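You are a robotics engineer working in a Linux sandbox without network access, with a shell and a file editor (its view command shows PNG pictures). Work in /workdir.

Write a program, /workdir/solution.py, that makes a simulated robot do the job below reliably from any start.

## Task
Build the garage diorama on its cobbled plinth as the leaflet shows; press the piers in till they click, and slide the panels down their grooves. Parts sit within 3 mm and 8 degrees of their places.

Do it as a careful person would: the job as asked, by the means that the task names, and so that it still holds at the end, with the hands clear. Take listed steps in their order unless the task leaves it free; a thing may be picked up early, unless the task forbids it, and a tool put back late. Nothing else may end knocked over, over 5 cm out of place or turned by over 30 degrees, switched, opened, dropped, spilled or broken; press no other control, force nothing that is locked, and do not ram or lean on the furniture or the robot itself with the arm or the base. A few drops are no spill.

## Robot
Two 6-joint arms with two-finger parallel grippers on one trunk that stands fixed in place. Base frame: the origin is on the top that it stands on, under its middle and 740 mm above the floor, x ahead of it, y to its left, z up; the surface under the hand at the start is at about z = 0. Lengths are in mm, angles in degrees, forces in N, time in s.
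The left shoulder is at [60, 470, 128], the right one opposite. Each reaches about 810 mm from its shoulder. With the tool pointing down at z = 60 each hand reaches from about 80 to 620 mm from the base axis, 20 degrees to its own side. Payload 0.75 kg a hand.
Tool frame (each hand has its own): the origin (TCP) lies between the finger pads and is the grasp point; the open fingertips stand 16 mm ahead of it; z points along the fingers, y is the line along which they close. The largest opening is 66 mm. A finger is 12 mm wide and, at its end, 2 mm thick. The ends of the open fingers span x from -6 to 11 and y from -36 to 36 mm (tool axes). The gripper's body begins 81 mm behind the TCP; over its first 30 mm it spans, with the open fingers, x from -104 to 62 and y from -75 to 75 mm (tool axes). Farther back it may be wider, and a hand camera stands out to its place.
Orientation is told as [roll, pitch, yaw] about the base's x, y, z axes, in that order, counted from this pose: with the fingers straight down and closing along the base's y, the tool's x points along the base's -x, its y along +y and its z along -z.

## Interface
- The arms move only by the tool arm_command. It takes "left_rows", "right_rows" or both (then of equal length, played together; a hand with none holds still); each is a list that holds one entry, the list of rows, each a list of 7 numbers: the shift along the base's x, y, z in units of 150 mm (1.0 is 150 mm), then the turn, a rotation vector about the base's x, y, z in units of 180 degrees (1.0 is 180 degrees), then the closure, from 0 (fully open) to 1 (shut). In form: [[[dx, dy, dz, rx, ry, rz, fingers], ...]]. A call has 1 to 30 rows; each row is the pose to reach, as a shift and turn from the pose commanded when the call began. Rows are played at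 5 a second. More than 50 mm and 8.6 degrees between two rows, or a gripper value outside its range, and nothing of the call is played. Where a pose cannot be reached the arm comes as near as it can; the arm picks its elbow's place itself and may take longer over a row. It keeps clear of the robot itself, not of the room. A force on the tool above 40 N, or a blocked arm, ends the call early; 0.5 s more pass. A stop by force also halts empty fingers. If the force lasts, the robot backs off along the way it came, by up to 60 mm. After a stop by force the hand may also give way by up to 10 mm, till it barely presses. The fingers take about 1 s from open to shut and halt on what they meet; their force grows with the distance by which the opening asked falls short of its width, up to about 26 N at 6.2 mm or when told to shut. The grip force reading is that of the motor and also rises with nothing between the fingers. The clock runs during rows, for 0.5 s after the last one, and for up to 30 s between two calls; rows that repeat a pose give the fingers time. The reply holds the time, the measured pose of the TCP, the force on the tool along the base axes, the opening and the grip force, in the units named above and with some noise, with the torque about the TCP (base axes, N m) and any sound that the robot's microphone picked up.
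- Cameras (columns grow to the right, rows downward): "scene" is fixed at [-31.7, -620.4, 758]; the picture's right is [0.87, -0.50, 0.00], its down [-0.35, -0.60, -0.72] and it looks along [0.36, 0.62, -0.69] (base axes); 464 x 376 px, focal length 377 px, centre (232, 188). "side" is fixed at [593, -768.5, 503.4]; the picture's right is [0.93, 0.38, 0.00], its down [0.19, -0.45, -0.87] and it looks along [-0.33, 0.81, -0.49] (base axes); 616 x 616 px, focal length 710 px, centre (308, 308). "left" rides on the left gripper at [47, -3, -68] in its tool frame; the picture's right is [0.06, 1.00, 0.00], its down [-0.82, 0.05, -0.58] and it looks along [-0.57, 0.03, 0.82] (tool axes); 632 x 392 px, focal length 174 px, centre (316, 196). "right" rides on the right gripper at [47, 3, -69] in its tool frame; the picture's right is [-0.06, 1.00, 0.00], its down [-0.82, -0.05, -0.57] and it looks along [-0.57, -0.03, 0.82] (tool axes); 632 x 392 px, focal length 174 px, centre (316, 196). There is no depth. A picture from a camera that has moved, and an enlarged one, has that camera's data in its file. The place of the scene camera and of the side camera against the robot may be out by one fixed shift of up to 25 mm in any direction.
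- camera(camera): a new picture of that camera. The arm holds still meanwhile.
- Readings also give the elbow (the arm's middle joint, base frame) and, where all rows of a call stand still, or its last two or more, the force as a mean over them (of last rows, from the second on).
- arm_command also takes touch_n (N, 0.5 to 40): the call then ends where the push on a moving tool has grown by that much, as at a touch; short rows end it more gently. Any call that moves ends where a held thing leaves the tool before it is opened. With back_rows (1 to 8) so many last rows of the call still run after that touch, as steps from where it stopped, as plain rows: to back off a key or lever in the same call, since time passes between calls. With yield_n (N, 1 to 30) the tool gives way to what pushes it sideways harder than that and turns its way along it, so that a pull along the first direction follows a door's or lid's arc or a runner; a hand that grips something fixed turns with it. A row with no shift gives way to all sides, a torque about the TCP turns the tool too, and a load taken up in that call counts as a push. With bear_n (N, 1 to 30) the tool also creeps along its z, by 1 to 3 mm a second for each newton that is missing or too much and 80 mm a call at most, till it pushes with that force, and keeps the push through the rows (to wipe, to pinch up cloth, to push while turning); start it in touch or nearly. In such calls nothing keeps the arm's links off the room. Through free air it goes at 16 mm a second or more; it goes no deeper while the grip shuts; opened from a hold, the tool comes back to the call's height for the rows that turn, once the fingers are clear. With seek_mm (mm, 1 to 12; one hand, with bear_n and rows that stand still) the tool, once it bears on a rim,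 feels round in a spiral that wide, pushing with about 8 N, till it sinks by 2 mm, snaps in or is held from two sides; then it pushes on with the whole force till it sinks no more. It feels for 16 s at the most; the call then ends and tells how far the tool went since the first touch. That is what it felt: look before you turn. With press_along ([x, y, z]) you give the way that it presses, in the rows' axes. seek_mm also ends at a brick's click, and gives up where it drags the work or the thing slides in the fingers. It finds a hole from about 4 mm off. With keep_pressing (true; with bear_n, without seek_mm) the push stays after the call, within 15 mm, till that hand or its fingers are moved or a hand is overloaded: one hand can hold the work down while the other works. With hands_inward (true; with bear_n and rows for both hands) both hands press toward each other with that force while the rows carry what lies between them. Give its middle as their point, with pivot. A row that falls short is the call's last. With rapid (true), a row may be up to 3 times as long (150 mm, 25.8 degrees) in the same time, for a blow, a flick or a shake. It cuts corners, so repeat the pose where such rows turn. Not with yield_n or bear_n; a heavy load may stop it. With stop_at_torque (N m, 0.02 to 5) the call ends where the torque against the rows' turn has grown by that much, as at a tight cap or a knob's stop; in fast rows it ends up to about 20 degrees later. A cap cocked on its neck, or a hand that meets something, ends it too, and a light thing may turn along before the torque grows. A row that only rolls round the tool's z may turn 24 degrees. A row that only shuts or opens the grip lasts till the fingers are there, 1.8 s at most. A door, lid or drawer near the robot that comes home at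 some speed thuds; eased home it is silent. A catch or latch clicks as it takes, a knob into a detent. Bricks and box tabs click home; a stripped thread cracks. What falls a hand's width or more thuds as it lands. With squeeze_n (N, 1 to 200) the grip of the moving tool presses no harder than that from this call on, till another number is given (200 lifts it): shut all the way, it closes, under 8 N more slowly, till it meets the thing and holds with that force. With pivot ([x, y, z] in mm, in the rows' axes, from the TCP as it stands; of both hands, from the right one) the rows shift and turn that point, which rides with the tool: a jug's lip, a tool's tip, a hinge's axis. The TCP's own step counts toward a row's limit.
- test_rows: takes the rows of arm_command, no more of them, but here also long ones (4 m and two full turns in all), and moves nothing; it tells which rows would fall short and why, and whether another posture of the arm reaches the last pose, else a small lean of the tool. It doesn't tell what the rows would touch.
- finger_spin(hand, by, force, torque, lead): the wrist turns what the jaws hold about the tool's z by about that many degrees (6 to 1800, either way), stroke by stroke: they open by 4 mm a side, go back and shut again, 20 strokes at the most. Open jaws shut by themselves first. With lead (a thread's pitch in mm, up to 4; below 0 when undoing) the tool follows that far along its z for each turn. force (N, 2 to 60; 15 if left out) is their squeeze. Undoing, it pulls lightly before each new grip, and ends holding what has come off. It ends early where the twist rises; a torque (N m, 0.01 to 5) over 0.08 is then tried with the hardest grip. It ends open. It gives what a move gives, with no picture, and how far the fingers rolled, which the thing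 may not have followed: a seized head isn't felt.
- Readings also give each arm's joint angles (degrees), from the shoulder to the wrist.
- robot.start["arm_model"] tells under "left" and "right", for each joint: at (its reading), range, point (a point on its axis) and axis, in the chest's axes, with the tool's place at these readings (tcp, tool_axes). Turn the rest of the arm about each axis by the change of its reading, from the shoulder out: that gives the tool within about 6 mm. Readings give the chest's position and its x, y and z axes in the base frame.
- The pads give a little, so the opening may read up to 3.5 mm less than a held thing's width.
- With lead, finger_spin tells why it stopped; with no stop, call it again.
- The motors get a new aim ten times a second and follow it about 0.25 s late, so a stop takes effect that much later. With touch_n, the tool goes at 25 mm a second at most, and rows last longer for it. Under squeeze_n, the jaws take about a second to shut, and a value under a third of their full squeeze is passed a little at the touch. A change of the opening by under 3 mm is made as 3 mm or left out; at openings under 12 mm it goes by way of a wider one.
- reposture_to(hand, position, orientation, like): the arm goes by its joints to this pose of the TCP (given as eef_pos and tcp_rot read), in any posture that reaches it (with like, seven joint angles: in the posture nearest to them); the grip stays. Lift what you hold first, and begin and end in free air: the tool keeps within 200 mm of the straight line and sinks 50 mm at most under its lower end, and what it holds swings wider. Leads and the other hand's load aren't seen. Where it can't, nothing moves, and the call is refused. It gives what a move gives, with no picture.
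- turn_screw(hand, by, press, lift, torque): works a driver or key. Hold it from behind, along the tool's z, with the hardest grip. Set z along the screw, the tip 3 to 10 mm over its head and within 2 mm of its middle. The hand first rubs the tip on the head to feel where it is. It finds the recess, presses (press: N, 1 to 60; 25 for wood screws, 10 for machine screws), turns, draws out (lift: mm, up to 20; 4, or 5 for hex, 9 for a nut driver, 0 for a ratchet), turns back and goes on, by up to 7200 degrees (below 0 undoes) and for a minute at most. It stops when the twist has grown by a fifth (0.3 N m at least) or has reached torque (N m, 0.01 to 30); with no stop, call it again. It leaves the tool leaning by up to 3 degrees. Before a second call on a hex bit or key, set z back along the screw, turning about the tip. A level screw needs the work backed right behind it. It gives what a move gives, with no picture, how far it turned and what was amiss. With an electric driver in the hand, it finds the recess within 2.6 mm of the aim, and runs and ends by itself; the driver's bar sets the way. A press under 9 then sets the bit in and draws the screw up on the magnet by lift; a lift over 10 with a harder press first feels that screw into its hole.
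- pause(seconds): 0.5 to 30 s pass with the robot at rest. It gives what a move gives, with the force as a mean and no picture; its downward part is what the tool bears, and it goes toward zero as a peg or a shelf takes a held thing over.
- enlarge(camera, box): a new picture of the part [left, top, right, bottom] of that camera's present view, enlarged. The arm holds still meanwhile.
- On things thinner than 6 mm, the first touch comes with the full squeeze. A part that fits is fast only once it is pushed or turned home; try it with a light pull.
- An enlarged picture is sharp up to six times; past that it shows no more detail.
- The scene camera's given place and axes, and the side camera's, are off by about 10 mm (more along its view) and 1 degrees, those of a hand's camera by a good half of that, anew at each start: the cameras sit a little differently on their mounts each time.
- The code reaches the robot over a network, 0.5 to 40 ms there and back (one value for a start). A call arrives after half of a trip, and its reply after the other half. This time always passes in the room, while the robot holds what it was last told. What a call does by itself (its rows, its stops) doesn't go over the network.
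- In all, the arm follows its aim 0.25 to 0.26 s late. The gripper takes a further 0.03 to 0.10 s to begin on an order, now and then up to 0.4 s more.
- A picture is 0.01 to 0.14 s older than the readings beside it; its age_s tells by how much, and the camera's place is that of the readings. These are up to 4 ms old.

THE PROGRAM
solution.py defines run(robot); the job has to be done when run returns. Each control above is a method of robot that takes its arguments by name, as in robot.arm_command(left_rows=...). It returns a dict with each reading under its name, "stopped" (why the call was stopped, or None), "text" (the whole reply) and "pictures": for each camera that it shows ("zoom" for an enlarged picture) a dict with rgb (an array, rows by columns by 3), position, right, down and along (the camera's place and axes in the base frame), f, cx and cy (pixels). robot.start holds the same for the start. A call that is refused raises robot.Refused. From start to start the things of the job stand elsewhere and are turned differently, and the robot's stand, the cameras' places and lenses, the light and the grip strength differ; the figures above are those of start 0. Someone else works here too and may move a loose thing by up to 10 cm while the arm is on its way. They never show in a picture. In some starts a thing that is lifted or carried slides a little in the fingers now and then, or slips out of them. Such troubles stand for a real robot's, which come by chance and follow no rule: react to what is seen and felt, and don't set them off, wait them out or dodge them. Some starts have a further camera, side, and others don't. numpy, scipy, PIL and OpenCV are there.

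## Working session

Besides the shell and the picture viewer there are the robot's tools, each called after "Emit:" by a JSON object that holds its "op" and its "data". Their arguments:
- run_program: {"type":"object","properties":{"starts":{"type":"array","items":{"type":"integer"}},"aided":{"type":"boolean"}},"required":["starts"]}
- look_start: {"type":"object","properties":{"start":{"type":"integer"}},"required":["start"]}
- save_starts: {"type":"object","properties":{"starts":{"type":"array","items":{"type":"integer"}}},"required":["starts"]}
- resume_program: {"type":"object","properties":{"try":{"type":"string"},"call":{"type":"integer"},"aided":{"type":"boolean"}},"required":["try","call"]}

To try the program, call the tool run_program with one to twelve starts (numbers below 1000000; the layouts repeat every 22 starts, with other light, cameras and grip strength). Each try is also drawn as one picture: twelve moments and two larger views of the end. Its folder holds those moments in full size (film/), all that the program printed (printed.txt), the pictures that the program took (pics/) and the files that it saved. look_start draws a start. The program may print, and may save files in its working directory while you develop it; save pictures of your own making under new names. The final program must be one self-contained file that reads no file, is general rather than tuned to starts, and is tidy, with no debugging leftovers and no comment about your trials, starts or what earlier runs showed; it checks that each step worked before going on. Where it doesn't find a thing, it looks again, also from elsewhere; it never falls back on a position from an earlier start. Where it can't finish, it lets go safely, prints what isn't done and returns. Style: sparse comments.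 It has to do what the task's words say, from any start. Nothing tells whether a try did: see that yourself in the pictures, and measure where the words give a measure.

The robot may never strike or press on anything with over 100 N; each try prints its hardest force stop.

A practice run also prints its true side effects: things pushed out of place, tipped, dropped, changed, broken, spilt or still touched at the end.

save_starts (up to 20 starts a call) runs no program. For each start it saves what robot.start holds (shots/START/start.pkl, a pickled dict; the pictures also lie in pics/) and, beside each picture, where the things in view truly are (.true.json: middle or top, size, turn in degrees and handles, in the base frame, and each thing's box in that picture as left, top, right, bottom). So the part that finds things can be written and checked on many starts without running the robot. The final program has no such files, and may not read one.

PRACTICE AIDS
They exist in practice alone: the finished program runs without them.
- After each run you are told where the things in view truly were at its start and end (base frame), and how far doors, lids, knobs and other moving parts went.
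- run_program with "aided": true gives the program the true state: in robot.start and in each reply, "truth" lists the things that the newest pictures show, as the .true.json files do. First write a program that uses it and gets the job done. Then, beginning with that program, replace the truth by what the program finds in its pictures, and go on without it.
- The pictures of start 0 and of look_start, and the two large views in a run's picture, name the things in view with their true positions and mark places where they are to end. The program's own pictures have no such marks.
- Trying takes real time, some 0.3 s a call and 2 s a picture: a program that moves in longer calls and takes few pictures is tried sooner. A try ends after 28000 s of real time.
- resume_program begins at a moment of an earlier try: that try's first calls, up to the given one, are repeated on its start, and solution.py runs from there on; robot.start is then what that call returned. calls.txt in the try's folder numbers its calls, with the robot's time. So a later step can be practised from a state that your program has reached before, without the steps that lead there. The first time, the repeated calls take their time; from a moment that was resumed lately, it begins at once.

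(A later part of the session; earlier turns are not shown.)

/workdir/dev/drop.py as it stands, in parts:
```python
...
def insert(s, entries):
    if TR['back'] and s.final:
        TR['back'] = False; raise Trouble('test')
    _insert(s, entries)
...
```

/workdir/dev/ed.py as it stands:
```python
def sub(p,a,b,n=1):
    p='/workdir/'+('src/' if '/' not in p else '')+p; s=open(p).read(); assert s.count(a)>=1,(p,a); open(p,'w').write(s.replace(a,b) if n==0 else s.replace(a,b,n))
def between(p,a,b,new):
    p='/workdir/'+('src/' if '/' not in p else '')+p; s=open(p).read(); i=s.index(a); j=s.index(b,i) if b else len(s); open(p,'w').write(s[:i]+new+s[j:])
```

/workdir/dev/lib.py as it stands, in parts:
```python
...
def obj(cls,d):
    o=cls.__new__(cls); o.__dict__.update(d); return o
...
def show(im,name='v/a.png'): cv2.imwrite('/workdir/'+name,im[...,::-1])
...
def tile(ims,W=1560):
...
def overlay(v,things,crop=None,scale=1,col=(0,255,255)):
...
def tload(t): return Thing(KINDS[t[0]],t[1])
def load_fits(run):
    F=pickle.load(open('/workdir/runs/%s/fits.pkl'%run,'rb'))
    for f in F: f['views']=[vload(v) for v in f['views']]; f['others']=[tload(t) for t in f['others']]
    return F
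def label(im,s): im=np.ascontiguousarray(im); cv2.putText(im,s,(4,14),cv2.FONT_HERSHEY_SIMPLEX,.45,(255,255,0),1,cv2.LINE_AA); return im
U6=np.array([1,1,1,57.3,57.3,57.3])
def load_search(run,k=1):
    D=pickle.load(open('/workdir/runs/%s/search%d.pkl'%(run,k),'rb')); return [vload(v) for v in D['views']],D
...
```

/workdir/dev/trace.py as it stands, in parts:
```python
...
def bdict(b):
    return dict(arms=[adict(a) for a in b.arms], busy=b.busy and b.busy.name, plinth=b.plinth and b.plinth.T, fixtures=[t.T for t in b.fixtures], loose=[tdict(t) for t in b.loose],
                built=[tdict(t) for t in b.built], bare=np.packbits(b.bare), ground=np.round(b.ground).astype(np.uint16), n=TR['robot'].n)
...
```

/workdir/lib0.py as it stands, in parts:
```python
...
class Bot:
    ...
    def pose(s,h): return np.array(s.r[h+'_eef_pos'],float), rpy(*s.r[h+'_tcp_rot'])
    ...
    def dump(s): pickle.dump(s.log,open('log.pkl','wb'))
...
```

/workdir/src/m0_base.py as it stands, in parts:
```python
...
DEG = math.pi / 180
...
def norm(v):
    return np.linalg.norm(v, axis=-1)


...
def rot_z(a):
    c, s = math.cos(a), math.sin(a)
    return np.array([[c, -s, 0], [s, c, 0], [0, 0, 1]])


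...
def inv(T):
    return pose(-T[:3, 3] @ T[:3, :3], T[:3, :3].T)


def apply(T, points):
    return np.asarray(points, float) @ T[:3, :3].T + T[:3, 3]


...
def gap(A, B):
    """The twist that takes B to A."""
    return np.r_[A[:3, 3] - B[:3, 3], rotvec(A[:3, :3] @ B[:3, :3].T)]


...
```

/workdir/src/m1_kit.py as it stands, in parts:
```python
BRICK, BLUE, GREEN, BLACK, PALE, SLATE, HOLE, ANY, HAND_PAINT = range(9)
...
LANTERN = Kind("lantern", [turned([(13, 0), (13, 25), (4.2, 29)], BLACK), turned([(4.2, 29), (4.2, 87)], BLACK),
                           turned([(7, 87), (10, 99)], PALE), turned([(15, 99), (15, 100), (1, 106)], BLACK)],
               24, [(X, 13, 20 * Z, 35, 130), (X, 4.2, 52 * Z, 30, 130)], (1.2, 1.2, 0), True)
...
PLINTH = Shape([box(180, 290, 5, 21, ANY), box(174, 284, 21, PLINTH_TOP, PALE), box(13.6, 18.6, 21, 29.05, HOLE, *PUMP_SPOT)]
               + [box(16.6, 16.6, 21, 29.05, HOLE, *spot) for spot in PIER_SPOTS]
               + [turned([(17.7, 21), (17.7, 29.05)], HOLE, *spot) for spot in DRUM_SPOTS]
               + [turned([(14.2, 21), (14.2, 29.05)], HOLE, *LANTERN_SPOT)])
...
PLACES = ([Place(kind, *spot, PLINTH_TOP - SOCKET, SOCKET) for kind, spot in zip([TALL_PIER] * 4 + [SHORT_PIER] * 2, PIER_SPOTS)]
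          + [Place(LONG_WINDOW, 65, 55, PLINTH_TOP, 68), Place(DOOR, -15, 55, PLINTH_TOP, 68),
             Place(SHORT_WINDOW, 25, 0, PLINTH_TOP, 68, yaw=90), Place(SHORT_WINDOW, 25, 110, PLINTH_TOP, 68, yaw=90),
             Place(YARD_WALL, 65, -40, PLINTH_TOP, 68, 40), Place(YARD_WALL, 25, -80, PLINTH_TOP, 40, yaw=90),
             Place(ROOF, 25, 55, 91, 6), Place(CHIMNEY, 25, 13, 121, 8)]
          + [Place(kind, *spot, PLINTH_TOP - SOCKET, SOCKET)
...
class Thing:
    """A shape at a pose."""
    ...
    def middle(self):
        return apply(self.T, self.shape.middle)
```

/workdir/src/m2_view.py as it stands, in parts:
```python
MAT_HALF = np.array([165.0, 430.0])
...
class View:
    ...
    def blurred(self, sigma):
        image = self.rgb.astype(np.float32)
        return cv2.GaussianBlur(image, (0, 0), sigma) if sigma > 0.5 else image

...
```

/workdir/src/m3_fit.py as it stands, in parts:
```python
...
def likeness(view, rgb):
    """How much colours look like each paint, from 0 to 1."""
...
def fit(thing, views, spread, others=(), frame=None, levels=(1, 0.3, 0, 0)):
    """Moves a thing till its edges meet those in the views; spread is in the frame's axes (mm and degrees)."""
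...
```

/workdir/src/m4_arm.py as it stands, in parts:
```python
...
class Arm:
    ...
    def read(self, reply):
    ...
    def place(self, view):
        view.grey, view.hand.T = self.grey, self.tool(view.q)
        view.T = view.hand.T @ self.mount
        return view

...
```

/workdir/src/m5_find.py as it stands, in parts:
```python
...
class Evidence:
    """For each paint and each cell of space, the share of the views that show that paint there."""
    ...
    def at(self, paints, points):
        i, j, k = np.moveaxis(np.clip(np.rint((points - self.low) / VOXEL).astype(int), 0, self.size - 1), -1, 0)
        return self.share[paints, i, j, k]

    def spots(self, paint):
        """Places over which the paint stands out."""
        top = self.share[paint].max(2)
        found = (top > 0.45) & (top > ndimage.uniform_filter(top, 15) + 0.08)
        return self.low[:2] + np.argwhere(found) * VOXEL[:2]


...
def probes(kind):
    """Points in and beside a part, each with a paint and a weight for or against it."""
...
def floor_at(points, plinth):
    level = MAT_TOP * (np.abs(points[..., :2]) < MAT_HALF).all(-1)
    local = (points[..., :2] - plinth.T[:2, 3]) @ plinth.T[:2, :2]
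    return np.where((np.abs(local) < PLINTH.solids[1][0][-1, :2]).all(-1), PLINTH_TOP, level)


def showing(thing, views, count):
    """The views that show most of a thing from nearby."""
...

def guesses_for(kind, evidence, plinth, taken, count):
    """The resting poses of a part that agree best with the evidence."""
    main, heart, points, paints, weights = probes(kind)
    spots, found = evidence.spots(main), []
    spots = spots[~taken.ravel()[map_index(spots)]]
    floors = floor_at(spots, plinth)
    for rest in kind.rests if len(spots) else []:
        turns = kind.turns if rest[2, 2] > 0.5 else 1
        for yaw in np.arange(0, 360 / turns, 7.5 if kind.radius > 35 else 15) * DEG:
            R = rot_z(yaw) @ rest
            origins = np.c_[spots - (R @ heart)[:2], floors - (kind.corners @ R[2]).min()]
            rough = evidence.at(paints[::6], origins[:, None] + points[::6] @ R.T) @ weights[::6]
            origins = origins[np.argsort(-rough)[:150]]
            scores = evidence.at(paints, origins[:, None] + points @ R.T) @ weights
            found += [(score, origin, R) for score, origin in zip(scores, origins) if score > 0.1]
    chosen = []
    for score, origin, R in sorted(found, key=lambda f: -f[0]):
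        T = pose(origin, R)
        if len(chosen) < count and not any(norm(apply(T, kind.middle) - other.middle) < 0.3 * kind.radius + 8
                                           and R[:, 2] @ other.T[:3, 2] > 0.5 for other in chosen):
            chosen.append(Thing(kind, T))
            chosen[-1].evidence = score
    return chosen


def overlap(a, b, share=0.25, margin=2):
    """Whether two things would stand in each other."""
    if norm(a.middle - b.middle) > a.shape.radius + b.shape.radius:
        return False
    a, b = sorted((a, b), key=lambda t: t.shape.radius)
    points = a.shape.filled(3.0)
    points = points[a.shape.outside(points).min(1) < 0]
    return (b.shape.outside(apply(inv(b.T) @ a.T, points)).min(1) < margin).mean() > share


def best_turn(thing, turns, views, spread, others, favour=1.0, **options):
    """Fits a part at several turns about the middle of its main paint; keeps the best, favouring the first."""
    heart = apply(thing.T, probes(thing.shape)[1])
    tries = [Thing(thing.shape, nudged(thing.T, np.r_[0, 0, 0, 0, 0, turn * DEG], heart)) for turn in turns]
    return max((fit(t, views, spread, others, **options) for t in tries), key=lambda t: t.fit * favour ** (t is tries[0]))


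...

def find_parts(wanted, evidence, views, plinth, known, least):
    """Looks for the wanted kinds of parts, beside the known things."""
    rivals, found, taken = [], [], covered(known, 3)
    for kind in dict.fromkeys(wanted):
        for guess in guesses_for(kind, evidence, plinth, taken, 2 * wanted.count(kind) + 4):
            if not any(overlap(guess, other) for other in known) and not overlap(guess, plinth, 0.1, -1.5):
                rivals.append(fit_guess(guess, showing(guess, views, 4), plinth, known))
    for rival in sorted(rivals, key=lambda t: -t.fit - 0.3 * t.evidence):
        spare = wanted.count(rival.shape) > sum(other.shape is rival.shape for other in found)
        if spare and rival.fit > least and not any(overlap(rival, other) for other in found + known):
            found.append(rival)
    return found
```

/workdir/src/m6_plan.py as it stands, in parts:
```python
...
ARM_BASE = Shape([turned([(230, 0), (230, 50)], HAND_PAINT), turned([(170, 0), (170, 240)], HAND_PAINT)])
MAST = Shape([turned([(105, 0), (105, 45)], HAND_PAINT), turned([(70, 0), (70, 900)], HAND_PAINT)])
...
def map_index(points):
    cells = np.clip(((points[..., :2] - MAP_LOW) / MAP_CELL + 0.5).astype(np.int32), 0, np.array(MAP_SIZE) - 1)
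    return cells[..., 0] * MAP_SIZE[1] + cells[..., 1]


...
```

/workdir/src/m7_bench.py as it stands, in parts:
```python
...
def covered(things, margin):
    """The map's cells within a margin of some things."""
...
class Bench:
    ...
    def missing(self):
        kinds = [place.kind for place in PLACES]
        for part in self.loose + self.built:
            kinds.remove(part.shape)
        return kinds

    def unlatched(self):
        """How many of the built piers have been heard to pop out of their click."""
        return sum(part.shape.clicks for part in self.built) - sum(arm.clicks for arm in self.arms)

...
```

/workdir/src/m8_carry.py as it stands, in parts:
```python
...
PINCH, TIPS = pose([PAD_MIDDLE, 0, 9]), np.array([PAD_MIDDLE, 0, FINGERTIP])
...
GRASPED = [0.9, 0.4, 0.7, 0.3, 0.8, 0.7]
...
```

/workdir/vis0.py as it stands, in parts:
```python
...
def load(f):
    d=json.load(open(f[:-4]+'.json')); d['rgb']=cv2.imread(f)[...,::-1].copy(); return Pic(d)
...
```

```bash
cd /workdir && ls runs/0*/search1.pkl runs/0*/survey.pkl 2>/dev/null | tr '\n' ' '; nproc; cat > dev/t_l3.py <<'E'
exec(open('/workdir/dev/lib.py').read())
import sys
run=sys.argv[1]; views,D=load_search(run,int(sys.argv[2])); views=views[:int(sys.argv[3])]
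S=pickle.load(open('/workdir/runs/%s/states.pkl'%run,'rb'))[0]; plinth=Thing(PLINTH,S['plinth'])
ev=Evidence(views,D['area'])
main,heart,points,paints,weights=probes(LANTERN)
T=pose([-30,-360,5]); vals=ev.at(paints,apply(T,points)); print('true score',vals@weights,'pos',vals[weights>0].mean(),'neg',vals[weights<0].mean())
sp=ev.spots(BLACK); print('spots',len(sp),'near',(norm(sp-[-30,-360])<8).sum())
for g in guesses_for(LANTERN,ev,plinth,covered([],3),10): print(g.middle,g.lying,'%.2f'%g.evidence)
t=Thing(LANTERN,T); ims=[]
for v in showing(t,views,8):
    a=overlay(v,[],crop=t,scale=230); v2=obj(View,dict(v.__dict__)); v2.rgb=(likeness(v,v.blurred(.6))[...,BLACK,None]*np.ones(3)*255).astype(np.uint8)
    ims.append(label(np.hstack([a,overlay(v2,[],crop=t,scale=230)]),'%.2f'%v.level))
i,j=np.rint((np.array([-30,-360])-ev.low[:2])/3).astype(int)
for sl in (ev.share[BLACK,i-15:i+16,j],ev.share[BLACK,i,j-15:j+16]): ims.append(cv2.resize((sl.T[::-1,:,None]*np.ones(3)*255).astype(np.uint8),None,fx=6,fy=6,interpolation=0))
show(tile(ims))
E
OMP_NUM_THREADS=1 python3 dev/t_l3.py 032_start141 1 99
```

```text
runs/010_start2/survey.pkl runs/010_start9/survey.pkl runs/011_start2/survey.pkl runs/011_start9/survey.pkl runs/018_start0/survey.pkl runs/018_start1/survey.pkl runs/018_start3/survey.pkl runs/018_start4/survey.pkl runs/018_start5/survey.pkl runs/018_start6/survey.pkl runs/018_start7/survey.pkl runs/018_start8/survey.pkl runs/020_start0/search1.pkl runs/021_start0/search1.pkl runs/023_start0/search1.pkl runs/023_start1/search1.pkl runs/023_start3/search1.pkl runs/026_start113/search1.pkl runs/026_start117/search1.pkl runs/026_start118/search1.pkl runs/028_start133/search1.pkl runs/028_start134/search1.pkl runs/028_start139/search1.pkl runs/029_start136/search1.pkl runs/029_start137/search1.pkl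 runs/029_start138/search1.pkl runs/029_start151/search1.pkl runs/030_start141/search1.pkl runs/030_start142/search1.pkl runs/030_start143/search1.pkl runs/030_start144/search1.pkl runs/030_start145/search1.pkl runs/031_start134/search1.pkl runs/032_start141/search1.pkl 2
true score 0.42270266450941557 pos 0.71200496 neg 0.2893022
spots 5631 near 20
[-247.81 -358.91    7.5 ] True 0.48
[-170.09  473.      7.5 ] True 0.47
[-290.19 -355.91    7.5 ] True 0.47
[-176.91  506.19    7.5 ] True 0.47
[-177.1 -428.1    7.5] True 0.47
[-170.09  446.      7.5 ] True 0.46
[-228.1 -374.1    7.5] True 0.46
[-170.09 -469.      7.5 ] True 0.46
[-193.81  523.09    7.5 ] True 0.45
[-179.45  397.03    7.5 ] True 0.45
```

View /workdir/v/a.png

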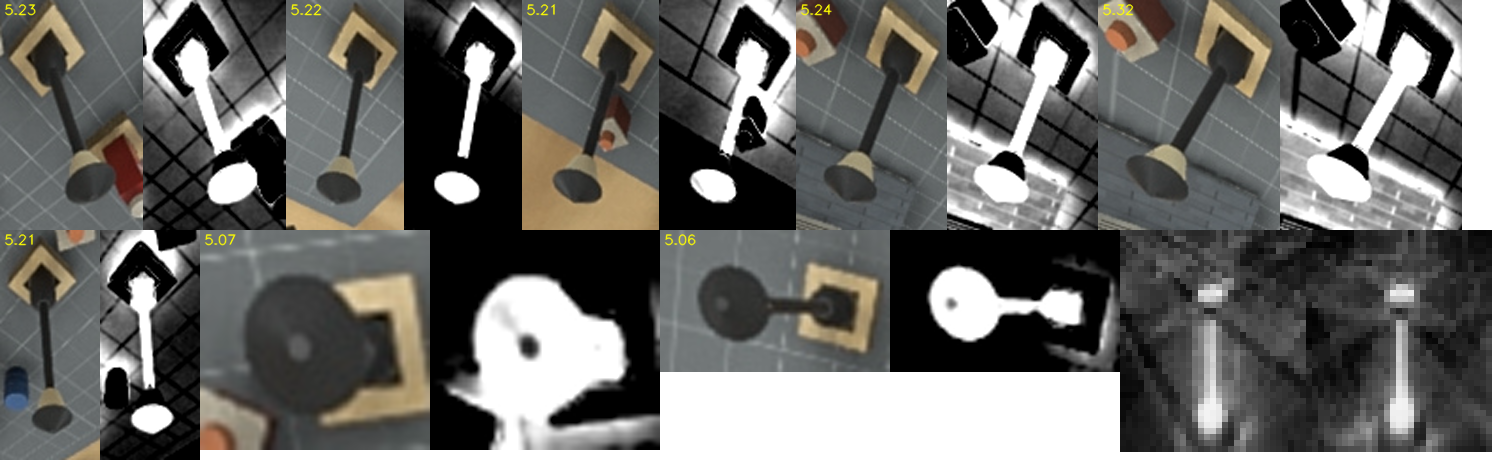

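```bash
cd /workdir && cat > dev/t_rank.py <<'E'
exec(open('/workdir/dev/lib.py').read())
import sys
for run in sys.argv[1:]:
    run=run.split('/')[-1]
    views,D=load_search(run,1); views=views[:42]
    S=pickle.load(open('/workdir/runs/%s/states.pkl'%run,'rb'))[0]; plinth=Thing(PLINTH,S['plinth'])
    fixtures=[Thing(s,T) for s,T in zip((ARM_BASE,ARM_BASE,MAST),S['fixtures'])]
    true=[tload(t) for t in S['loose'] if t[0]!='lantern']+[Thing(LANTERN,pose([-30,-360,5]))]
    t0=time.time(); ev=Evidence(views,D['area']); log=[]; _fg=fit_guess
    def fit_guess(g,*a):
        r=_fg(g,*a); log.append(r); return r
    found=find_parts([p.kind for p in PLACES],ev,views,plinth,fixtures,0.3); fit_guess=_fg
    ok=lambda r: any(t.shape is r.shape and norm(t.middle-r.middle)<4 and t.lying==r.lying for t in true)
    s=''
    for k in dict.fromkeys(p.kind for p in PLACES):
        L=[r for r in log if r.shape is k]; F=[r for r in found if r.shape is k]
        s+=' %s:%s/%d f%.0f'%(''.join(w[:2] for w in k.name.split()[:2]),max([L.index(r)+1 for r in F],default='-'),len(L),100*min([r.fit for r in F],default=0))
    wrong=[(r.shape.name,r.middle.round().tolist(),round(r.fit,2)) for r in found if not ok(r)]
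    miss=[(t.shape.name,t.middle.round().tolist(),[round(r.fit,2) for r in log if r.shape is t.shape and norm(r.middle-t.middle)<12]) for t in true if not any(r.shape is t.shape and norm(t.middle-r.middle)<4 for r in found)]
    ghost=max([(round(r.fit,2),r.shape.name) for r in log if not any(overlap(r,t) for t in true)],default=None)
    print(run[-3:],s,'ghost %.2f %s'%ghost,'%.0fs'%(time.time()-t0),'WRONG %s'%wrong if wrong else '','MISS %s'%miss if miss else '',flush=True)
E
export OMP_NUM_THREADS=1; (python3 dev/t_rank.py runs/028_* runs/029_* > /tmp/a.txt 2>&1 &  python3 dev/t_rank.py runs/030_* runs/031_* runs/032_* > /tmp/b.txt 2>&1; wait); cat /tmp/a.txt /tmp/b.txt | sed 's/np.float64//g'
```

```text
133  tapi:7/12 f44 shpi:5/8 f55 lowi:1/5 f35 dopa:1/6 f40 shwi:3/8 f39 yapa:2/8 f38 ro:1/6 f47 ch:1/6 f69 dr:2/8 f52 pu:1/6 f48 la:1/2 f53 ghost 0.24 long window panel 75s  
134  tapi:9/12 f41 shpi:6/8 f59 lowi:1/4 f35 dopa:1/6 f35 shwi:2/8 f35 yapa:2/8 f37 ro:1/6 f43 ch:5/6 f60 dr:2/8 f56 pu:1/6 f46 la:1/3 f54 ghost 0.18 long window panel 70s  
139  tapi:6/12 f48 shpi:5/8 f65 lowi:1/5 f41 dopa:1/6 f42 shwi:3/8 f42 yapa:2/8 f38 ro:1/6 f53 ch:1/6 f63 dr:2/8 f55 pu:1/6 f50 la:1/5 f57 ghost 0.19 long window panel 75s  
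136  tapi:7/12 f49 shpi:5/8 f67 lowi:1/5 f38 dopa:1/6 f39 shwi:2/8 f46 yapa:2/8 f31 ro:1/6 f55 ch:1/6 f69 dr:2/8 f57 pu:1/6 f51 la:1/1 f57 ghost 0.21 long window panel 74s  
137  tapi:8/12 f42 shpi:6/8 f55 lowi:1/3 f34 dopa:1/6 f37 shwi:3/5 f39 yapa:2/8 f36 ro:1/6 f38 ch:1/6 f59 dr:4/8 f55 pu:1/6 f42 la:1/2 f48 ghost 0.14 tall pier 64s  
138  tapi:7/12 f46 shpi:6/8 f60 lowi:1/3 f43 dopa:1/6 f42 shwi:3/6 f42 yapa:2/8 f42 ro:1/6 f56 ch:1/6 f65 dr:4/8 f53 pu:4/6 f53 la:1/5 f60 ghost 0.18 tall pier 67s  
151  tapi:9/12 f49 shpi:5/8 f69 lowi:1/5 f37 dopa:1/6 f45 shwi:3/8 f44 yapa:2/8 f43 ro:1/6 f53 ch:1/6 f67 dr:2/8 f61 pu:3/6 f54 la:1/4 f57 ghost 0.25 short window panel 66s  
141  tapi:5/12 f52 shpi:4/8 f61 lowi:1/4 f43 dopa:1/6 f48 shwi:2/8 f49 yapa:2/8 f45 ro:1/6 f44 ch:-/6 f0 dr:2/8 f55 pu:1/6 f47 la:-/0 f0 ghost 0.17 long window panel 69s  MISS [('tall pier', [-112.0, 84.0, 43.0], []), ('chimney', [-18.0, -391.0, 22.0], []), ('lantern', [-30.0, -360.0, 58.0], [])]
142  tapi:5/12 f41 shpi:7/8 f71 lowi:1/5 f37 dopa:1/6 f39 shwi:2/5 f39 yapa:2/8 f36 ro:1/6 f53 ch:1/6 f61 dr:2/8 f55 pu:1/6 f54 la:1/3 f58 ghost 0.27 long window panel 73s  MISS [('short pier', [-174.0, -281.0, 12.0], [])]
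143  tapi:8/12 f45 shpi:8/8 f57 lowi:1/5 f35 dopa:1/6 f37 shwi:2/6 f39 yapa:2/8 f32 ro:1/6 f56 ch:1/6 f67 dr:2/8 f57 pu:3/6 f52 la:1/3 f52 ghost 0.25 long window panel 72s  MISS [('yard panel', [-40.0, 235.0, 23.0], [(0.3)])]
144  tapi:6/12 f47 shpi:5/8 f60 lowi:1/6 f40 dopa:1/6 f44 shwi:3/8 f43 yapa:2/8 f41 ro:1/6 f42 ch:1/6 f56 dr:2/8 f52 pu:1/6 f39 la:1/1 f49 ghost 0.23 long window panel 73s  
145  tapi:12/12 f44 shpi:3/8 f64 lowi:1/5 f40 dopa:1/6 f44 shwi:3/8 f42 yapa:2/8 f40 ro:1/6 f54 ch:1/6 f65 dr:2/8 f57 pu:1/6 f41 la:1/1 f55 ghost 0.26 long window panel 66s  
134  tapi:9/12 f39 shpi:6/8 f59 lowi:1/4 f31 dopa:1/6 f36 shwi:2/7 f35 yapa:2/8 f36 ro:1/6 f43 ch:5/6 f61 dr:2/8 f56 pu:1/6 f45 la:1/4 f56 ghost 0.18 long window panel 67s  
141  tapi:12/12 f50 shpi:4/8 f63 lowi:1/3 f44 dopa:1/6 f47 shwi:2/8 f45 yapa:2/8 f43 ro:1/6 f46 ch:-/6 f0 dr:2/8 f55 pu:1/6 f48 la:-/0 f0 ghost 0.17 long window panel 67s  MISS [('chimney', [-18.0, -391.0, 22.0], []), ('lantern', [-30.0, -360.0, 58.0], [])]
```

```bash
cd /workdir && python3 - <<'E'
import sys; sys.path.insert(0,'/workdir/dev')
from ed import sub,between
between('m5_find.py','def guesses_for','def overlap','')
sub('m5_find.py','def best_turn(','''def guesses_for(kind, evidence, plinth, known):
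    """Resting poses of a part beside the known things, those that agree best with the evidence first."""
    main, heart, points, paints, weights = probes(kind)
    spots, found, given = evidence.spots(main), [], []
    spots = spots[~covered(known, 3).ravel()[map_index(spots)]]
    floors = floor_at(spots, plinth)
    doubt = 0.12 * (np.abs(spots) > MAT_HALF + 15).any(1)
    for rest in kind.rests if len(spots) else []:
        turns = kind.turns if rest[2, 2] > 0.5 else 1
        for yaw in np.arange(0, 360 / turns, 7.5 if kind.radius > 35 else 15) * DEG:
            R = rot_z(yaw) @ rest
            origins = np.c_[spots - (R @ heart)[:2], floors - (kind.corners @ R[2]).min()]
            best = np.argsort(doubt - evidence.at(paints[::6], origins[:, None] + points[::6] @ R.T) @ weights[::6] * 6)[:150]
            scores = evidence.at(paints, origins[best, None] + points @ R.T) @ weights - doubt[best]
            found += [(score, origin, R) for score, origin in zip(scores, origins[best]) if score > 0.1]
    for score, origin, R in sorted(found, key=lambda f: -f[0]):
        guess = Thing(kind, pose(origin, R))
        guess.evidence = score
        if not any(norm(guess.middle - other.middle) < 0.3 * kind.radius + 8 and R[:, 2] @ other.T[:3, 2] > 0.5 for other in given):
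            given.append(guess)
            if not any(overlap(guess, other) for other in known) and not overlap(guess, plinth, 0.1, -1.5):
                yield guess


def best_turn(''')
between('m5_find.py','    rivals, found, taken','    for rival in sorted','''    found = []
    rivals = [fit_guess(guess, showing(guess, views, 4), plinth, known) for kind in dict.fromkeys(wanted)
              for guess in itertools.islice(guesses_for(kind, evidence, plinth, known), 2 * wanted.count(kind) + 5)]
''')
sub('m5_find.py','''            found.append(rival)
    return found''','''            found.append(rival)
    return found + (find_parts(lacking(wanted, found), evidence, views, plinth, known + found, least) if found else [])''')
sub('m5_find.py','''        spare = wanted.count(rival.shape) > sum(other.shape is rival.shape for other in found)
        if spare and rival.fit''','''        if rival.shape in lacking(wanted, found) and rival.fit''')
sub('m5_find.py','def find_parts(','''def lacking(kinds, parts):
    kinds = list(kinds)
    for part in parts:
        kinds.remove(part.shape)
    return kinds


def find_parts(''')
between('m7_bench.py','        kinds = [place.kind for place in PLACES]','    def unlatched','''        return lacking([place.kind for place in PLACES], self.loose + self.built)

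''')
sub('dev/t_rank.py',"    print(run[-3:]","""    pickle.dump([(r.shape.name,r.middle,r.lying,r.fit,r.evidence,ok(r),r in found,not any(overlap(r,t) for t in true)) for r in log],open('/tmp/rank_%s.pkl'%run,'wb'))
    print(run[-3:]""")
E
export OMP_NUM_THREADS=1; (python3 dev/t_rank.py runs/028_* runs/029_* > /tmp/a.txt 2>&1 &  python3 dev/t_rank.py runs/030_* runs/031_* runs/032_* > /tmp/b.txt 2>&1; wait); cat /tmp/a.txt /tmp/b.txt | sed 's/np.float64//g'
```

```text
133  tapi:7/13 f44 shpi:5/9 f55 lowi:1/7 f35 dopa:1/7 f40 shwi:3/8 f39 yapa:2/9 f38 ro:1/7 f47 ch:1/7 f69 dr:2/9 f52 pu:1/7 f48 la:1/7 f53 ghost 0.24 long window panel 87s  
134  tapi:9/13 f41 shpi:7/9 f59 lowi:1/4 f35 dopa:1/7 f35 shwi:2/8 f35 yapa:2/9 f37 ro:1/7 f43 ch:3/7 f60 dr:2/9 f56 pu:1/7 f46 la:1/7 f54 ghost 0.18 long window panel 73s  
139  tapi:6/13 f48 shpi:8/9 f64 lowi:1/7 f41 dopa:1/7 f42 shwi:3/9 f42 yapa:2/9 f38 ro:1/7 f53 ch:1/7 f63 dr:5/9 f55 pu:1/7 f50 la:1/7 f57 ghost 0.25 yard panel 73s  
136  tapi:7/13 f49 shpi:10/16 f67 lowi:1/7 f38 dopa:1/7 f39 shwi:2/6 f46 yapa:2/9 f31 ro:1/7 f55 ch:1/7 f69 dr:2/9 f57 pu:1/7 f51 la:1/7 f57 ghost 0.26 long window panel 85s  
137  tapi:8/13 f42 shpi:11/18 f55 lowi:1/3 f34 dopa:1/7 f37 shwi:3/5 f39 yapa:2/9 f36 ro:1/7 f38 ch:1/7 f59 dr:6/9 f55 pu:1/7 f42 la:1/7 f48 ghost 0.14 tall pier 63s  
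138  tapi:7/13 f46 shpi:6/9 f60 lowi:1/4 f43 dopa:1/7 f42 shwi:3/6 f42 yapa:2/9 f42 ro:1/7 f56 ch:1/7 f65 dr:6/9 f53 pu:4/7 f53 la:1/7 f60 ghost 0.23 long window panel 68s  
151  tapi:9/13 f49 shpi:12/16 f70 lowi:1/7 f37 dopa:1/7 f45 shwi:3/6 f44 yapa:2/9 f43 ro:1/7 f53 ch:1/7 f67 dr:2/9 f61 pu:3/7 f54 la:1/7 f57 ghost 0.25 short window panel 82s  
141  tapi:13/13 f52 shpi:10/16 f61 lowi:1/4 f43 dopa:1/7 f48 shwi:2/9 f49 yapa:2/9 f45 ro:1/7 f44 ch:5/7 f57 dr:2/9 f55 pu:1/7 f47 la:1/7 f52 ghost 0.19 yard panel 84s  
142  tapi:5/13 f41 shpi:9/9 f67 lowi:1/7 f37 dopa:1/7 f39 shwi:2/5 f39 yapa:2/9 f36 ro:1/7 f53 ch:1/7 f61 dr:2/9 f55 pu:1/7 f54 la:1/7 f58 ghost 0.27 long window panel 68s  
143  tapi:8/13 f45 shpi:8/9 f57 lowi:1/7 f35 dopa:1/7 f37 shwi:2/6 f39 yapa:2/16 f32 ro:1/7 f56 ch:1/7 f67 dr:2/9 f57 pu:3/7 f52 la:1/7 f52 ghost 0.30 yard panel 69s  MISS [('yard panel', [-40.0, 235.0, 23.0], [(0.3), (0.3)])]
144  tapi:6/13 f47 shpi:8/9 f58 lowi:1/7 f40 dopa:1/7 f44 shwi:3/8 f43 yapa:2/9 f41 ro:1/7 f42 ch:1/7 f56 dr:2/9 f52 pu:1/7 f39 la:1/7 f49 ghost 0.24 yard panel 78s  
145  tapi:12/13 f44 shpi:10/16 f64 lowi:1/5 f40 dopa:1/7 f44 shwi:3/9 f42 yapa:2/9 f40 ro:1/7 f54 ch:1/7 f65 dr:2/9 f57 pu:1/7 f41 la:1/7 f55 ghost 0.26 long window panel 73s  
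134  tapi:9/13 f39 shpi:7/9 f59 lowi:1/4 f31 dopa:1/7 f36 shwi:2/7 f35 yapa:2/9 f36 ro:1/7 f43 ch:3/7 f61 dr:2/9 f56 pu:1/7 f45 la:1/7 f56 ghost 0.18 long window panel 68s  
141  tapi:12/13 f50 shpi:7/9 f63 lowi:1/3 f44 dopa:1/7 f47 shwi:2/8 f45 yapa:2/9 f43 ro:1/7 f46 ch:5/7 f57 dr:2/9 f55 pu:1/7 f48 la:1/7 f52 ghost 0.25 yard panel 78s  
```

```bash
cd /workdir && python3 - <<'E'
import pickle,glob,numpy as np,collections
R=[(f[-7:-4],*r) for f in sorted(glob.glob('/tmp/rank_*.pkl')) for r in pickle.load(open(f,'rb'))]
for k in dict.fromkeys(r[1] for r in R):
    real=[r for r in R if r[1]==k and r[7]]; gh=[r for r in R if r[1]==k and r[8]]; wr=[r for r in R if r[1]==k and not r[6] and not r[8]]
    f=lambda L,s,n=3:' '.join('%.2f/%.2f'%(r[4],r[5]) for r in sorted(L,key=lambda r:s*(r[4]+.3*r[5]))[:n])
    print('%-19s real %s | ghost %s | on other %s'%(k,f(real,1),f(gh,-1),f(wr,-1)))
for r in sorted([r for r in R if r[8]],key=lambda r:-r[4])[:10]: print(r[0],r[1],r[2].round(),'%.2f %.2f'%(r[4],r[5]))
E
```

```text
tall pier           real 0.39/0.48 0.40/0.56 0.42/0.50 | ghost 0.18/0.49 0.14/0.50 0.13/0.50 | on other 0.22/0.54 0.23/0.47 0.21/0.52
short pier          real 0.55/0.42 0.57/0.43 0.58/0.42 | ghost 0.10/0.30 0.11/0.23 | on other 0.34/0.50 0.32/0.48 0.29/0.57
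long window panel   real 0.31/0.20 0.35/0.21 0.35/0.22 | ghost 0.27/0.12 0.26/0.10 0.26/0.10 | on other 0.36/0.18 0.38/0.12 0.37/0.13
door panel          real 0.37/0.46 0.35/0.56 0.36/0.54 | ghost 0.16/0.25 0.17/0.23 0.17/0.22 | on other 0.18/0.23 0.16/0.27 0.16/0.26
short window panel  real 0.35/0.23 0.35/0.24 0.37/0.25 | ghost 0.25/0.10 0.21/0.10 0.18/0.10 | on other 0.36/0.21 0.34/0.25 0.34/0.25
yard panel          real 0.31/0.40 0.32/0.39 0.36/0.37 | ghost 0.30/0.19 0.27/0.20 0.26/0.18 | on other 0.32/0.27 0.29/0.34 0.26/0.40
roof                real 0.38/1.20 0.44/1.17 0.43/1.20 | ghost  | on other 0.31/1.16 0.25/1.12 0.24/1.10
chimney             real 0.57/0.44 0.57/0.44 0.56/0.48 | ghost  | on other 0.35/0.46 0.34/0.44 0.33/0.43
drum                real 0.52/0.28 0.53/0.31 0.54/0.29 | ghost  | on other 0.34/0.43 0.31/0.40 0.31/0.39
pump                real 0.39/0.56 0.42/0.51 0.41/0.54 | ghost 0.18/0.35 | on other 0.29/0.51 0.28/0.48 0.28/0.46
lantern             real 0.48/0.40 0.49/0.42 0.52/0.37 | ghost 0.14/0.35 0.13/0.31 0.10/0.30 | on other 0.14/0.38 0.10/0.34 0.11/0.32
143 yard panel [  74. -144.   24.] 0.30 0.19
143 yard panel [ 100. -144.   24.] 0.27 0.20
142 long window panel [  86. -144.   39.] 0.27 0.12
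143 yard panel [  15. -144.   23.] 0.27 0.17
142 yard panel [ -10. -143.   23.] 0.26 0.18
145 long window panel [  26. -144.   39.] 0.26 0.10
136 long window panel [  86. -144.   39.] 0.26 0.10
141 yard panel [  26. -145.   23.] 0.25 0.19
143 long window panel [  86. -144.   39.] 0.25 0.12
139 yard panel [-10. 145.  23.] 0.25 0.21
```

```bash
cd /workdir && cat > dev/t_marg.py <<'E'
import pickle,glob,numpy as np
for f in sorted(glob.glob('/tmp/rank_*.pkl')):
    R=pickle.load(open(f,'rb')); w=lambda r:r[3]+.3*r[4]; real=[r for r in R if r[6]]; out=[]
    for r in R:
        if not r[5] and not r[7]:
            there=min(real,key=lambda t:np.linalg.norm(t[1]-r[1])); same=min([w(t) for t in real if t[0]==r[0]])
            out.append((max(w(there),same)-w(r),w(there)-w(r),r[0],there[0],(r[1]-there[1]).round().tolist()))
    g=max([r for r in R if r[7] and abs(abs(r[1][1])-144)>3],key=lambda r:r[3])
    print(f[-7:-4],' | '.join('%.3f (%.3f) %s on %s %s'%o for o in sorted(out)[:2]).replace(' panel','').replace('.0,',','),'|| ghost %s %.2f'%(g[0],g[3]))
E
python3 dev/t_marg.py
```

```text
133 0.118 (0.080) short window on long window [1, -22, -0.0] | 0.141 (0.103) short window on long window [0, 22, -0.0] || ghost door panel 0.16
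134 0.081 (0.066) short window on long window [0, -23, -0.0] | 0.090 (0.075) short window on long window [0, 22, -0.0] || ghost door panel 0.12
139 0.077 (0.077) short window on long window [-2, -22, 0.0] | 0.119 (0.119) short window on long window [0, 22, -0.0] || ghost long window panel 0.19
136 0.156 (0.156) long window on door [-0, 0, -0.0] | 0.170 (0.170) yard on yard [-0, -21, 0.0] || ghost long window panel 0.20
137 0.142 (0.096) short window on long window [0, -22, -0.0] | 0.150 (0.150) yard on yard [-0, 17, -0.0] || ghost tall pier 0.14
138 0.089 (0.089) short window on long window [-0, 21, -0.0] | 0.093 (0.093) short window on long window [0, -22, -0.0] || ghost tall pier 0.18
151 0.161 (0.103) short window on long window [0, -22, 0.0] | 0.175 (0.175) yard on yard [-0, 17, 0.0] || ghost short window panel 0.25
141 0.170 (0.105) short window on long window [1, -22, 0.0] | 0.186 (0.121) short window on long window [-0, 21, 0.0] || ghost door panel 0.13
142 0.118 (0.093) short window on long window [0, -22, 0.0] | 0.149 (0.124) short window on long window [-0, 22, 0.0] || ghost tall pier 0.12
143 0.146 (0.095) short window on long window [-0, -22, -0.0] | 0.172 (0.172) long window on door [-0, 0, -1.0] || ghost yard panel 0.24
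144 0.145 (0.109) short window on long window [1, -22, 0.0] | 0.158 (0.121) short window on long window [-1, 21, 0.0] || ghost long window panel 0.23
145 0.116 (0.077) short window on long window [1, -23, -0.0] | 0.153 (0.153) yard on yard [-0, 18, -0.0] || ghost door panel 0.16
134 0.082 (0.034) short window on long window [0, -22, -1.0] | 0.102 (0.054) short window on long window [0, 22, -0.0] || ghost door panel 0.14
141 0.142 (0.114) short window on long window [-1, 21, 0.0] | 0.145 (0.117) short window on long window [1, -22, 0.0] || ghost door panel 0.11
```

```bash
cd /workdir && python3 - <<'E'
import sys; sys.path.insert(0,'/workdir/dev')
from ed import sub,between
sub('m5_find.py','''            if not any(overlap(guess, other) for other in known) and not overlap(guess, plinth, 0.1, -1.5):''','''            if has_room(guess, plinth, known):''')
sub('m5_find.py','''rival.fit > least and not any(overlap(rival, other) for other in found + known):''','''rival.fit > least and has_room(rival, plinth, found + known):''')
sub('m5_find.py','def guesses_for(','''def has_room(part, plinth, others):
    return not any(overlap(part, other) for other in others) and not overlap(part, plinth, 0.06, -1.5)


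def guesses_for(''')
E
cat > dev/t_again.py <<'E'
exec(open('/workdir/dev/lib.py').read())
import sys
run=sys.argv[1]
for k in sys.argv[2:]:
    views,D=load_search(run,int(k)); S=D['bench']; plinth=Thing(PLINTH,S['plinth'])
    known=[tload(t) for t in S['loose']+S['built']]; want=lacking([p.kind for p in PLACES],known)
    known+=[Thing(s,T) for s,T in zip((ARM_BASE,ARM_BASE,MAST),S['fixtures'])]
    print(k,[w.name for w in want],[(t.shape.name,t.middle.round(),t.lying,round(t.fit,2)) for t in find_parts(want,Evidence(views,D['area']),views,plinth,known,0.2)])
E
export OMP_NUM_THREADS=1; ls runs/032_start141 | grep -c search; python3 dev/t_again.py 032_start141 15 3 & python3 dev/t_again.py 031_start134 4 3 7 9 10 11 12 13 14 15; wait;  awk '/==== step 14/{p=1} /==== step 15/{p=0} p' runs/032_start141/trace.txt | grep "press\|heard\|MOVE\|touch\|slide" | cut -c1-170
```

```text
15
15 ['lantern'] []
3 ['tall pier', 'lantern'] [('tall pier', array([-141.,  179.,   13.]), np.True_, np.float64(0.73))]
4 ['tall pier'] [('tall pier', array([118., -32.,  37.]), np.True_, np.float64(0.28))]
3 ['tall pier'] [('tall pier', array([-11.,  55.,  37.]), np.True_, np.float64(0.55))]
7 ['tall pier', 'short pier'] [('short pier', array([-157., -145.,   13.]), np.True_, np.float64(0.64))]
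9 ['tall pier', 'chimney'] [('chimney', array([ 161., -336.,   11.]), np.True_, np.float64(0.57))]
10 ['tall pier', 'drum'] [('drum', array([-154., -180.,   13.]), np.True_, np.float64(0.53))]
11 ['tall pier', 'drum'] [('drum', array([-126., -366.,   13.]), np.True_, np.float64(0.57))]
12 ['tall pier', 'pump'] [('pump', array([ -29., -290.,   37.]), np.False_, np.float64(0.45))]
13 ['tall pier', 'lantern'] [('lantern', array([ -43., -265.,   14.]), np.True_, np.float64(0.36))]
14 ['tall pier', 'lantern'] [('lantern', array([ 44., 178.,  12.]), np.True_, np.float64(0.46))]
15 ['tall pier', 'lantern'] [('lantern', array([-150.,   -5.,   12.]), np.True_, np.float64(0.51))]
1133 1846.7 MOVE drum right cost 0.0 [ -73. -246.   18.] lean 20 az -76 -> [ 67. -39.  21.] lean 20 az 75 goal 
1161 1887.9    touch True aim [0. 0. 0.] off [-0.91 -0.83 -6.07 -0.6   0.82 -0.04] Fz 3 calls 7
1162 1889.2    slide True [ 0.57  0.37  0.08 -0.06  0.    0.24] F [-0.8  4.5 12. ] unlatched 0
1185 1927.6 MOVE drum right cost 0.0 [ -73. -245.   18.] lean 25 az 124 -> [ 67. -39.  21.] lean 25 az -90 goal 
1203 1955.5    touch True aim [0. 0. 0.] off [ 0.37  0.05 -2.81 -0.74 -0.09  0.26] Fz -1 calls 3
1204 1956.7    slide True [ 0.29  0.9   0.71  0.46  0.07 -0.06] F [5.6 5.3 8.7] unlatched 0
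1206 1958.4    !!  heard: pop
1217 1974.1    press [ 31. -79.  69.] 1 -> 1
1225 1982.6    press [111. -78.  69.] 1 -> 1
1230 1988.6    !!  heard: pop
1231 1989.3    !!  heard: snap
1233 1992.0    press [ 70.  -5. 122.] 1 -> 1
1238 1996.5    !!  heard: pop
1240 1997.9    !!  heard: snap
1242 2000.6    press [ 70.  -5. 122.] 1 -> 1
1251 2015.7    press [ 68. 117. 122.] 1 -> 1
1259 2023.6    press [ 68. 117. 122.] 1 -> 1
1266 2034.7    !!  heard: snap
1267 2036.5    press [ 31. -79.  69.] 1 -> 0
```

```bash
cd /workdir && sed -i 's/for g in guesses_for(LANTERN,ev,plinth,covered(\[\],3),10): print(g.middle,g.lying,.%.2f.%g.evidence)/for g in itertools.islice(guesses_for(LANTERN,ev,plinth,[]),4): print(g.middle,g.lying,g.evidence,fit_guess(g,showing(g,views,4),plinth,[]).fit)/' dev/t_l3.py && OMP_NUM_THREADS=1 python3 dev/t_l3.py 032_start141 15 99;  awk '/==== step 17/{p=1} p' runs/032_start141/trace.txt | grep -v settle | cut -c1-170
```

```text
true score 0.2689022753284209 pos 0.42357373 neg 0.1546714
spots 4779 near 15
[-292.81  326.91    7.5 ] True 0.36021355468303623 0.04239772323662532
[-170.3   433.88    7.5 ] True 0.35572762120695295 0.0696954634827825
[-175.03  499.55    7.5 ] True 0.3533075093581445 0.06938603680001454
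[-170.09  458.      7.5 ] True 0.35220500437178 0.0833653469105094
1358 2153.8 ==== step 17 lantern
1358 2153.8 MOVE lantern right cost 0.0 [ -30. -360.   58.] lean 43 az -85 -> [-19. 123.  21.] lean 43 az 46 goal 
1361 2164.9    fit#198 approach 0.49 [ 0.22  1.04 -0.03  0.33  0.04  0.  ]
1367 2170.9    SLIP [-2.35  0.4  10.96] down [0.66 0.75] m 0.42
1367 2170.9    fit#199 measure 0.23 [ 0.34  0.14  0.18 -0.01 -0.03  0.03]
1367 2170.9    took w 3.1 [ 4.59  0.14 -6.61 -0.01 10.53  0.02]
1369 2173.2    DROPPED at [ -29. -354.   91.]
1369 2173.2    TROUBLE in bring drop
1369 2173.2    GIVE BACK True
1372 2176.2    SLIP [ 3.08 -4.67  3.61] down [0.79 0.61] m 0.26
1372 2176.2    fit#200 measure 0.11 [-0.57  0.03  0.17  0.   -0.17  0.01]
1389 2189.4    low match 0.03
1389 2189.4    touch True aim [0. 0. 0.] off [  3.15 -11.56  -2.8   -3.77   0.47   0.56] Fz 24 calls 16
1393 2193.1    slide False [ 2.83 -8.08  6.29 -0.59 -0.61 -0.68] F [-0.4 -5.2 20. ] unlatched 0
1395 2194.3    SLIP [-0.44 -5.29  2.16] down [0.84 0.54] m 0.29
1395 2194.3    fit#201 measure 0.19 [-1.14  0.47  0.21 -0.01 -0.17  0.3 ]
1404 2201.1    SLIP [-0.41 -0.   -0.28] down [0.86 0.5 ] m 0.62
1404 2201.1    touch True aim [-0.04 -0.14  0.89] off [ 0.21 -3.97 -7.1  -1.77  0.37  0.5 ] Fz 5 calls 9
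1409 2205.3    slide True [ 0.85 -4.74  1.54 -0.56  0.24  0.06] F [-3.  -6.7 22.4] unlatched 0
1434 2248.8 searched [-179. -516.  122. -213.] 10 views; missing ['lantern']
1434 2248.8       yard panel [ -10.5 -141.9   22.6] up [ 0.   -0.02  1.  ] yaw 90 fit 0.31
1534 2447.0 searched [-380. -520.  260.  520.] 48 views; missing ['lantern']
1534 2447.0       yard panel [ -10.5 -141.9   22.6] up [ 0.   -0.02  1.  ] yaw 90 fit 0.31
1534 2447.0    TROUBLE in choose no lantern is to be seen
```

View /workdir/v/a.png

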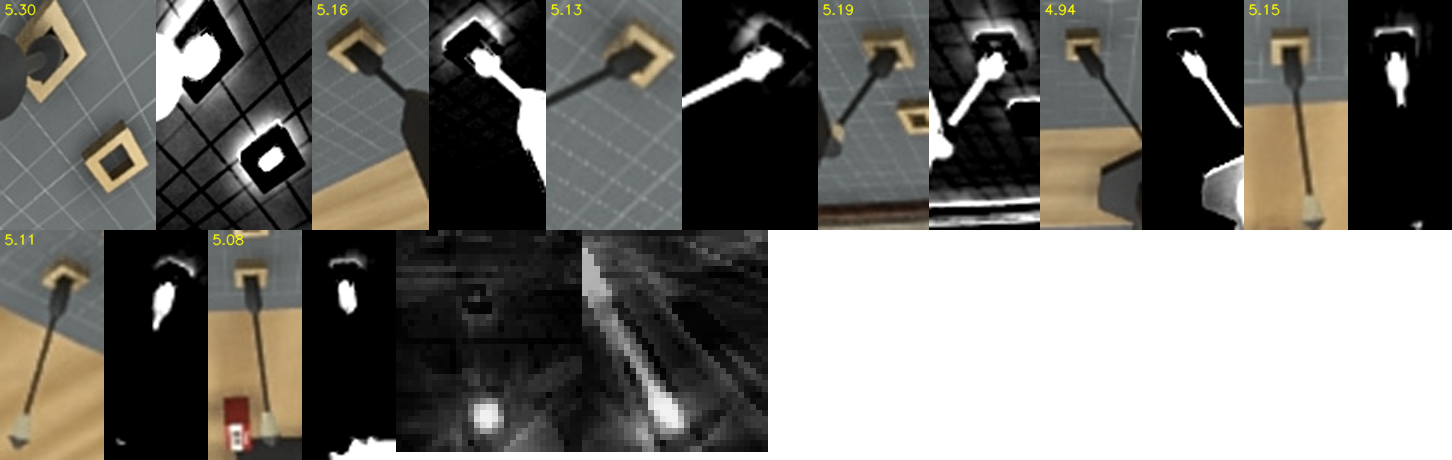

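```bash
cd /workdir; cat > dev/t_l4.py <<'E'
exec(open('/workdir/dev/lib.py').read())
import sys,json
run=sys.argv[1]; F=load_fits(run); f=F[int(sys.argv[2])]; v=f['views'][0]
P=sorted(glob.glob('/workdir/runs/%s/pics/*'%run)); print(len(P),P[-3:])
ims=[overlay(v,[],scale=.8),overlay(v,[Thing(LANTERN,f['T'])],scale=.8)]
I=[i for i in pickle.load(open('/workdir/runs/%s/imprints.pkl'%run,'rb')) if i['n']==f['n']][0]
T0=inv(I['slip'])@f['T0']; t=fit(Thing(LANTERN,T0),[v],GRASPED,(),PINCH); print(t.fit,gap(t.T,T0)*U6)
ims.append(overlay(v,[t],scale=.8)); show(tile(ims))
E
OMP_NUM_THREADS=1 python3 dev/t_l4.py 032_start141 199
```

```text
1048 ['/workdir/runs/032_start141/pics/997_right.png', '/workdir/runs/032_start141/pics/999_right.json', '/workdir/runs/032_start141/pics/999_right.png']
0.4993846836316214 [-1.03 -0.14  0.64  0.04 -0.65 -0.18]
```

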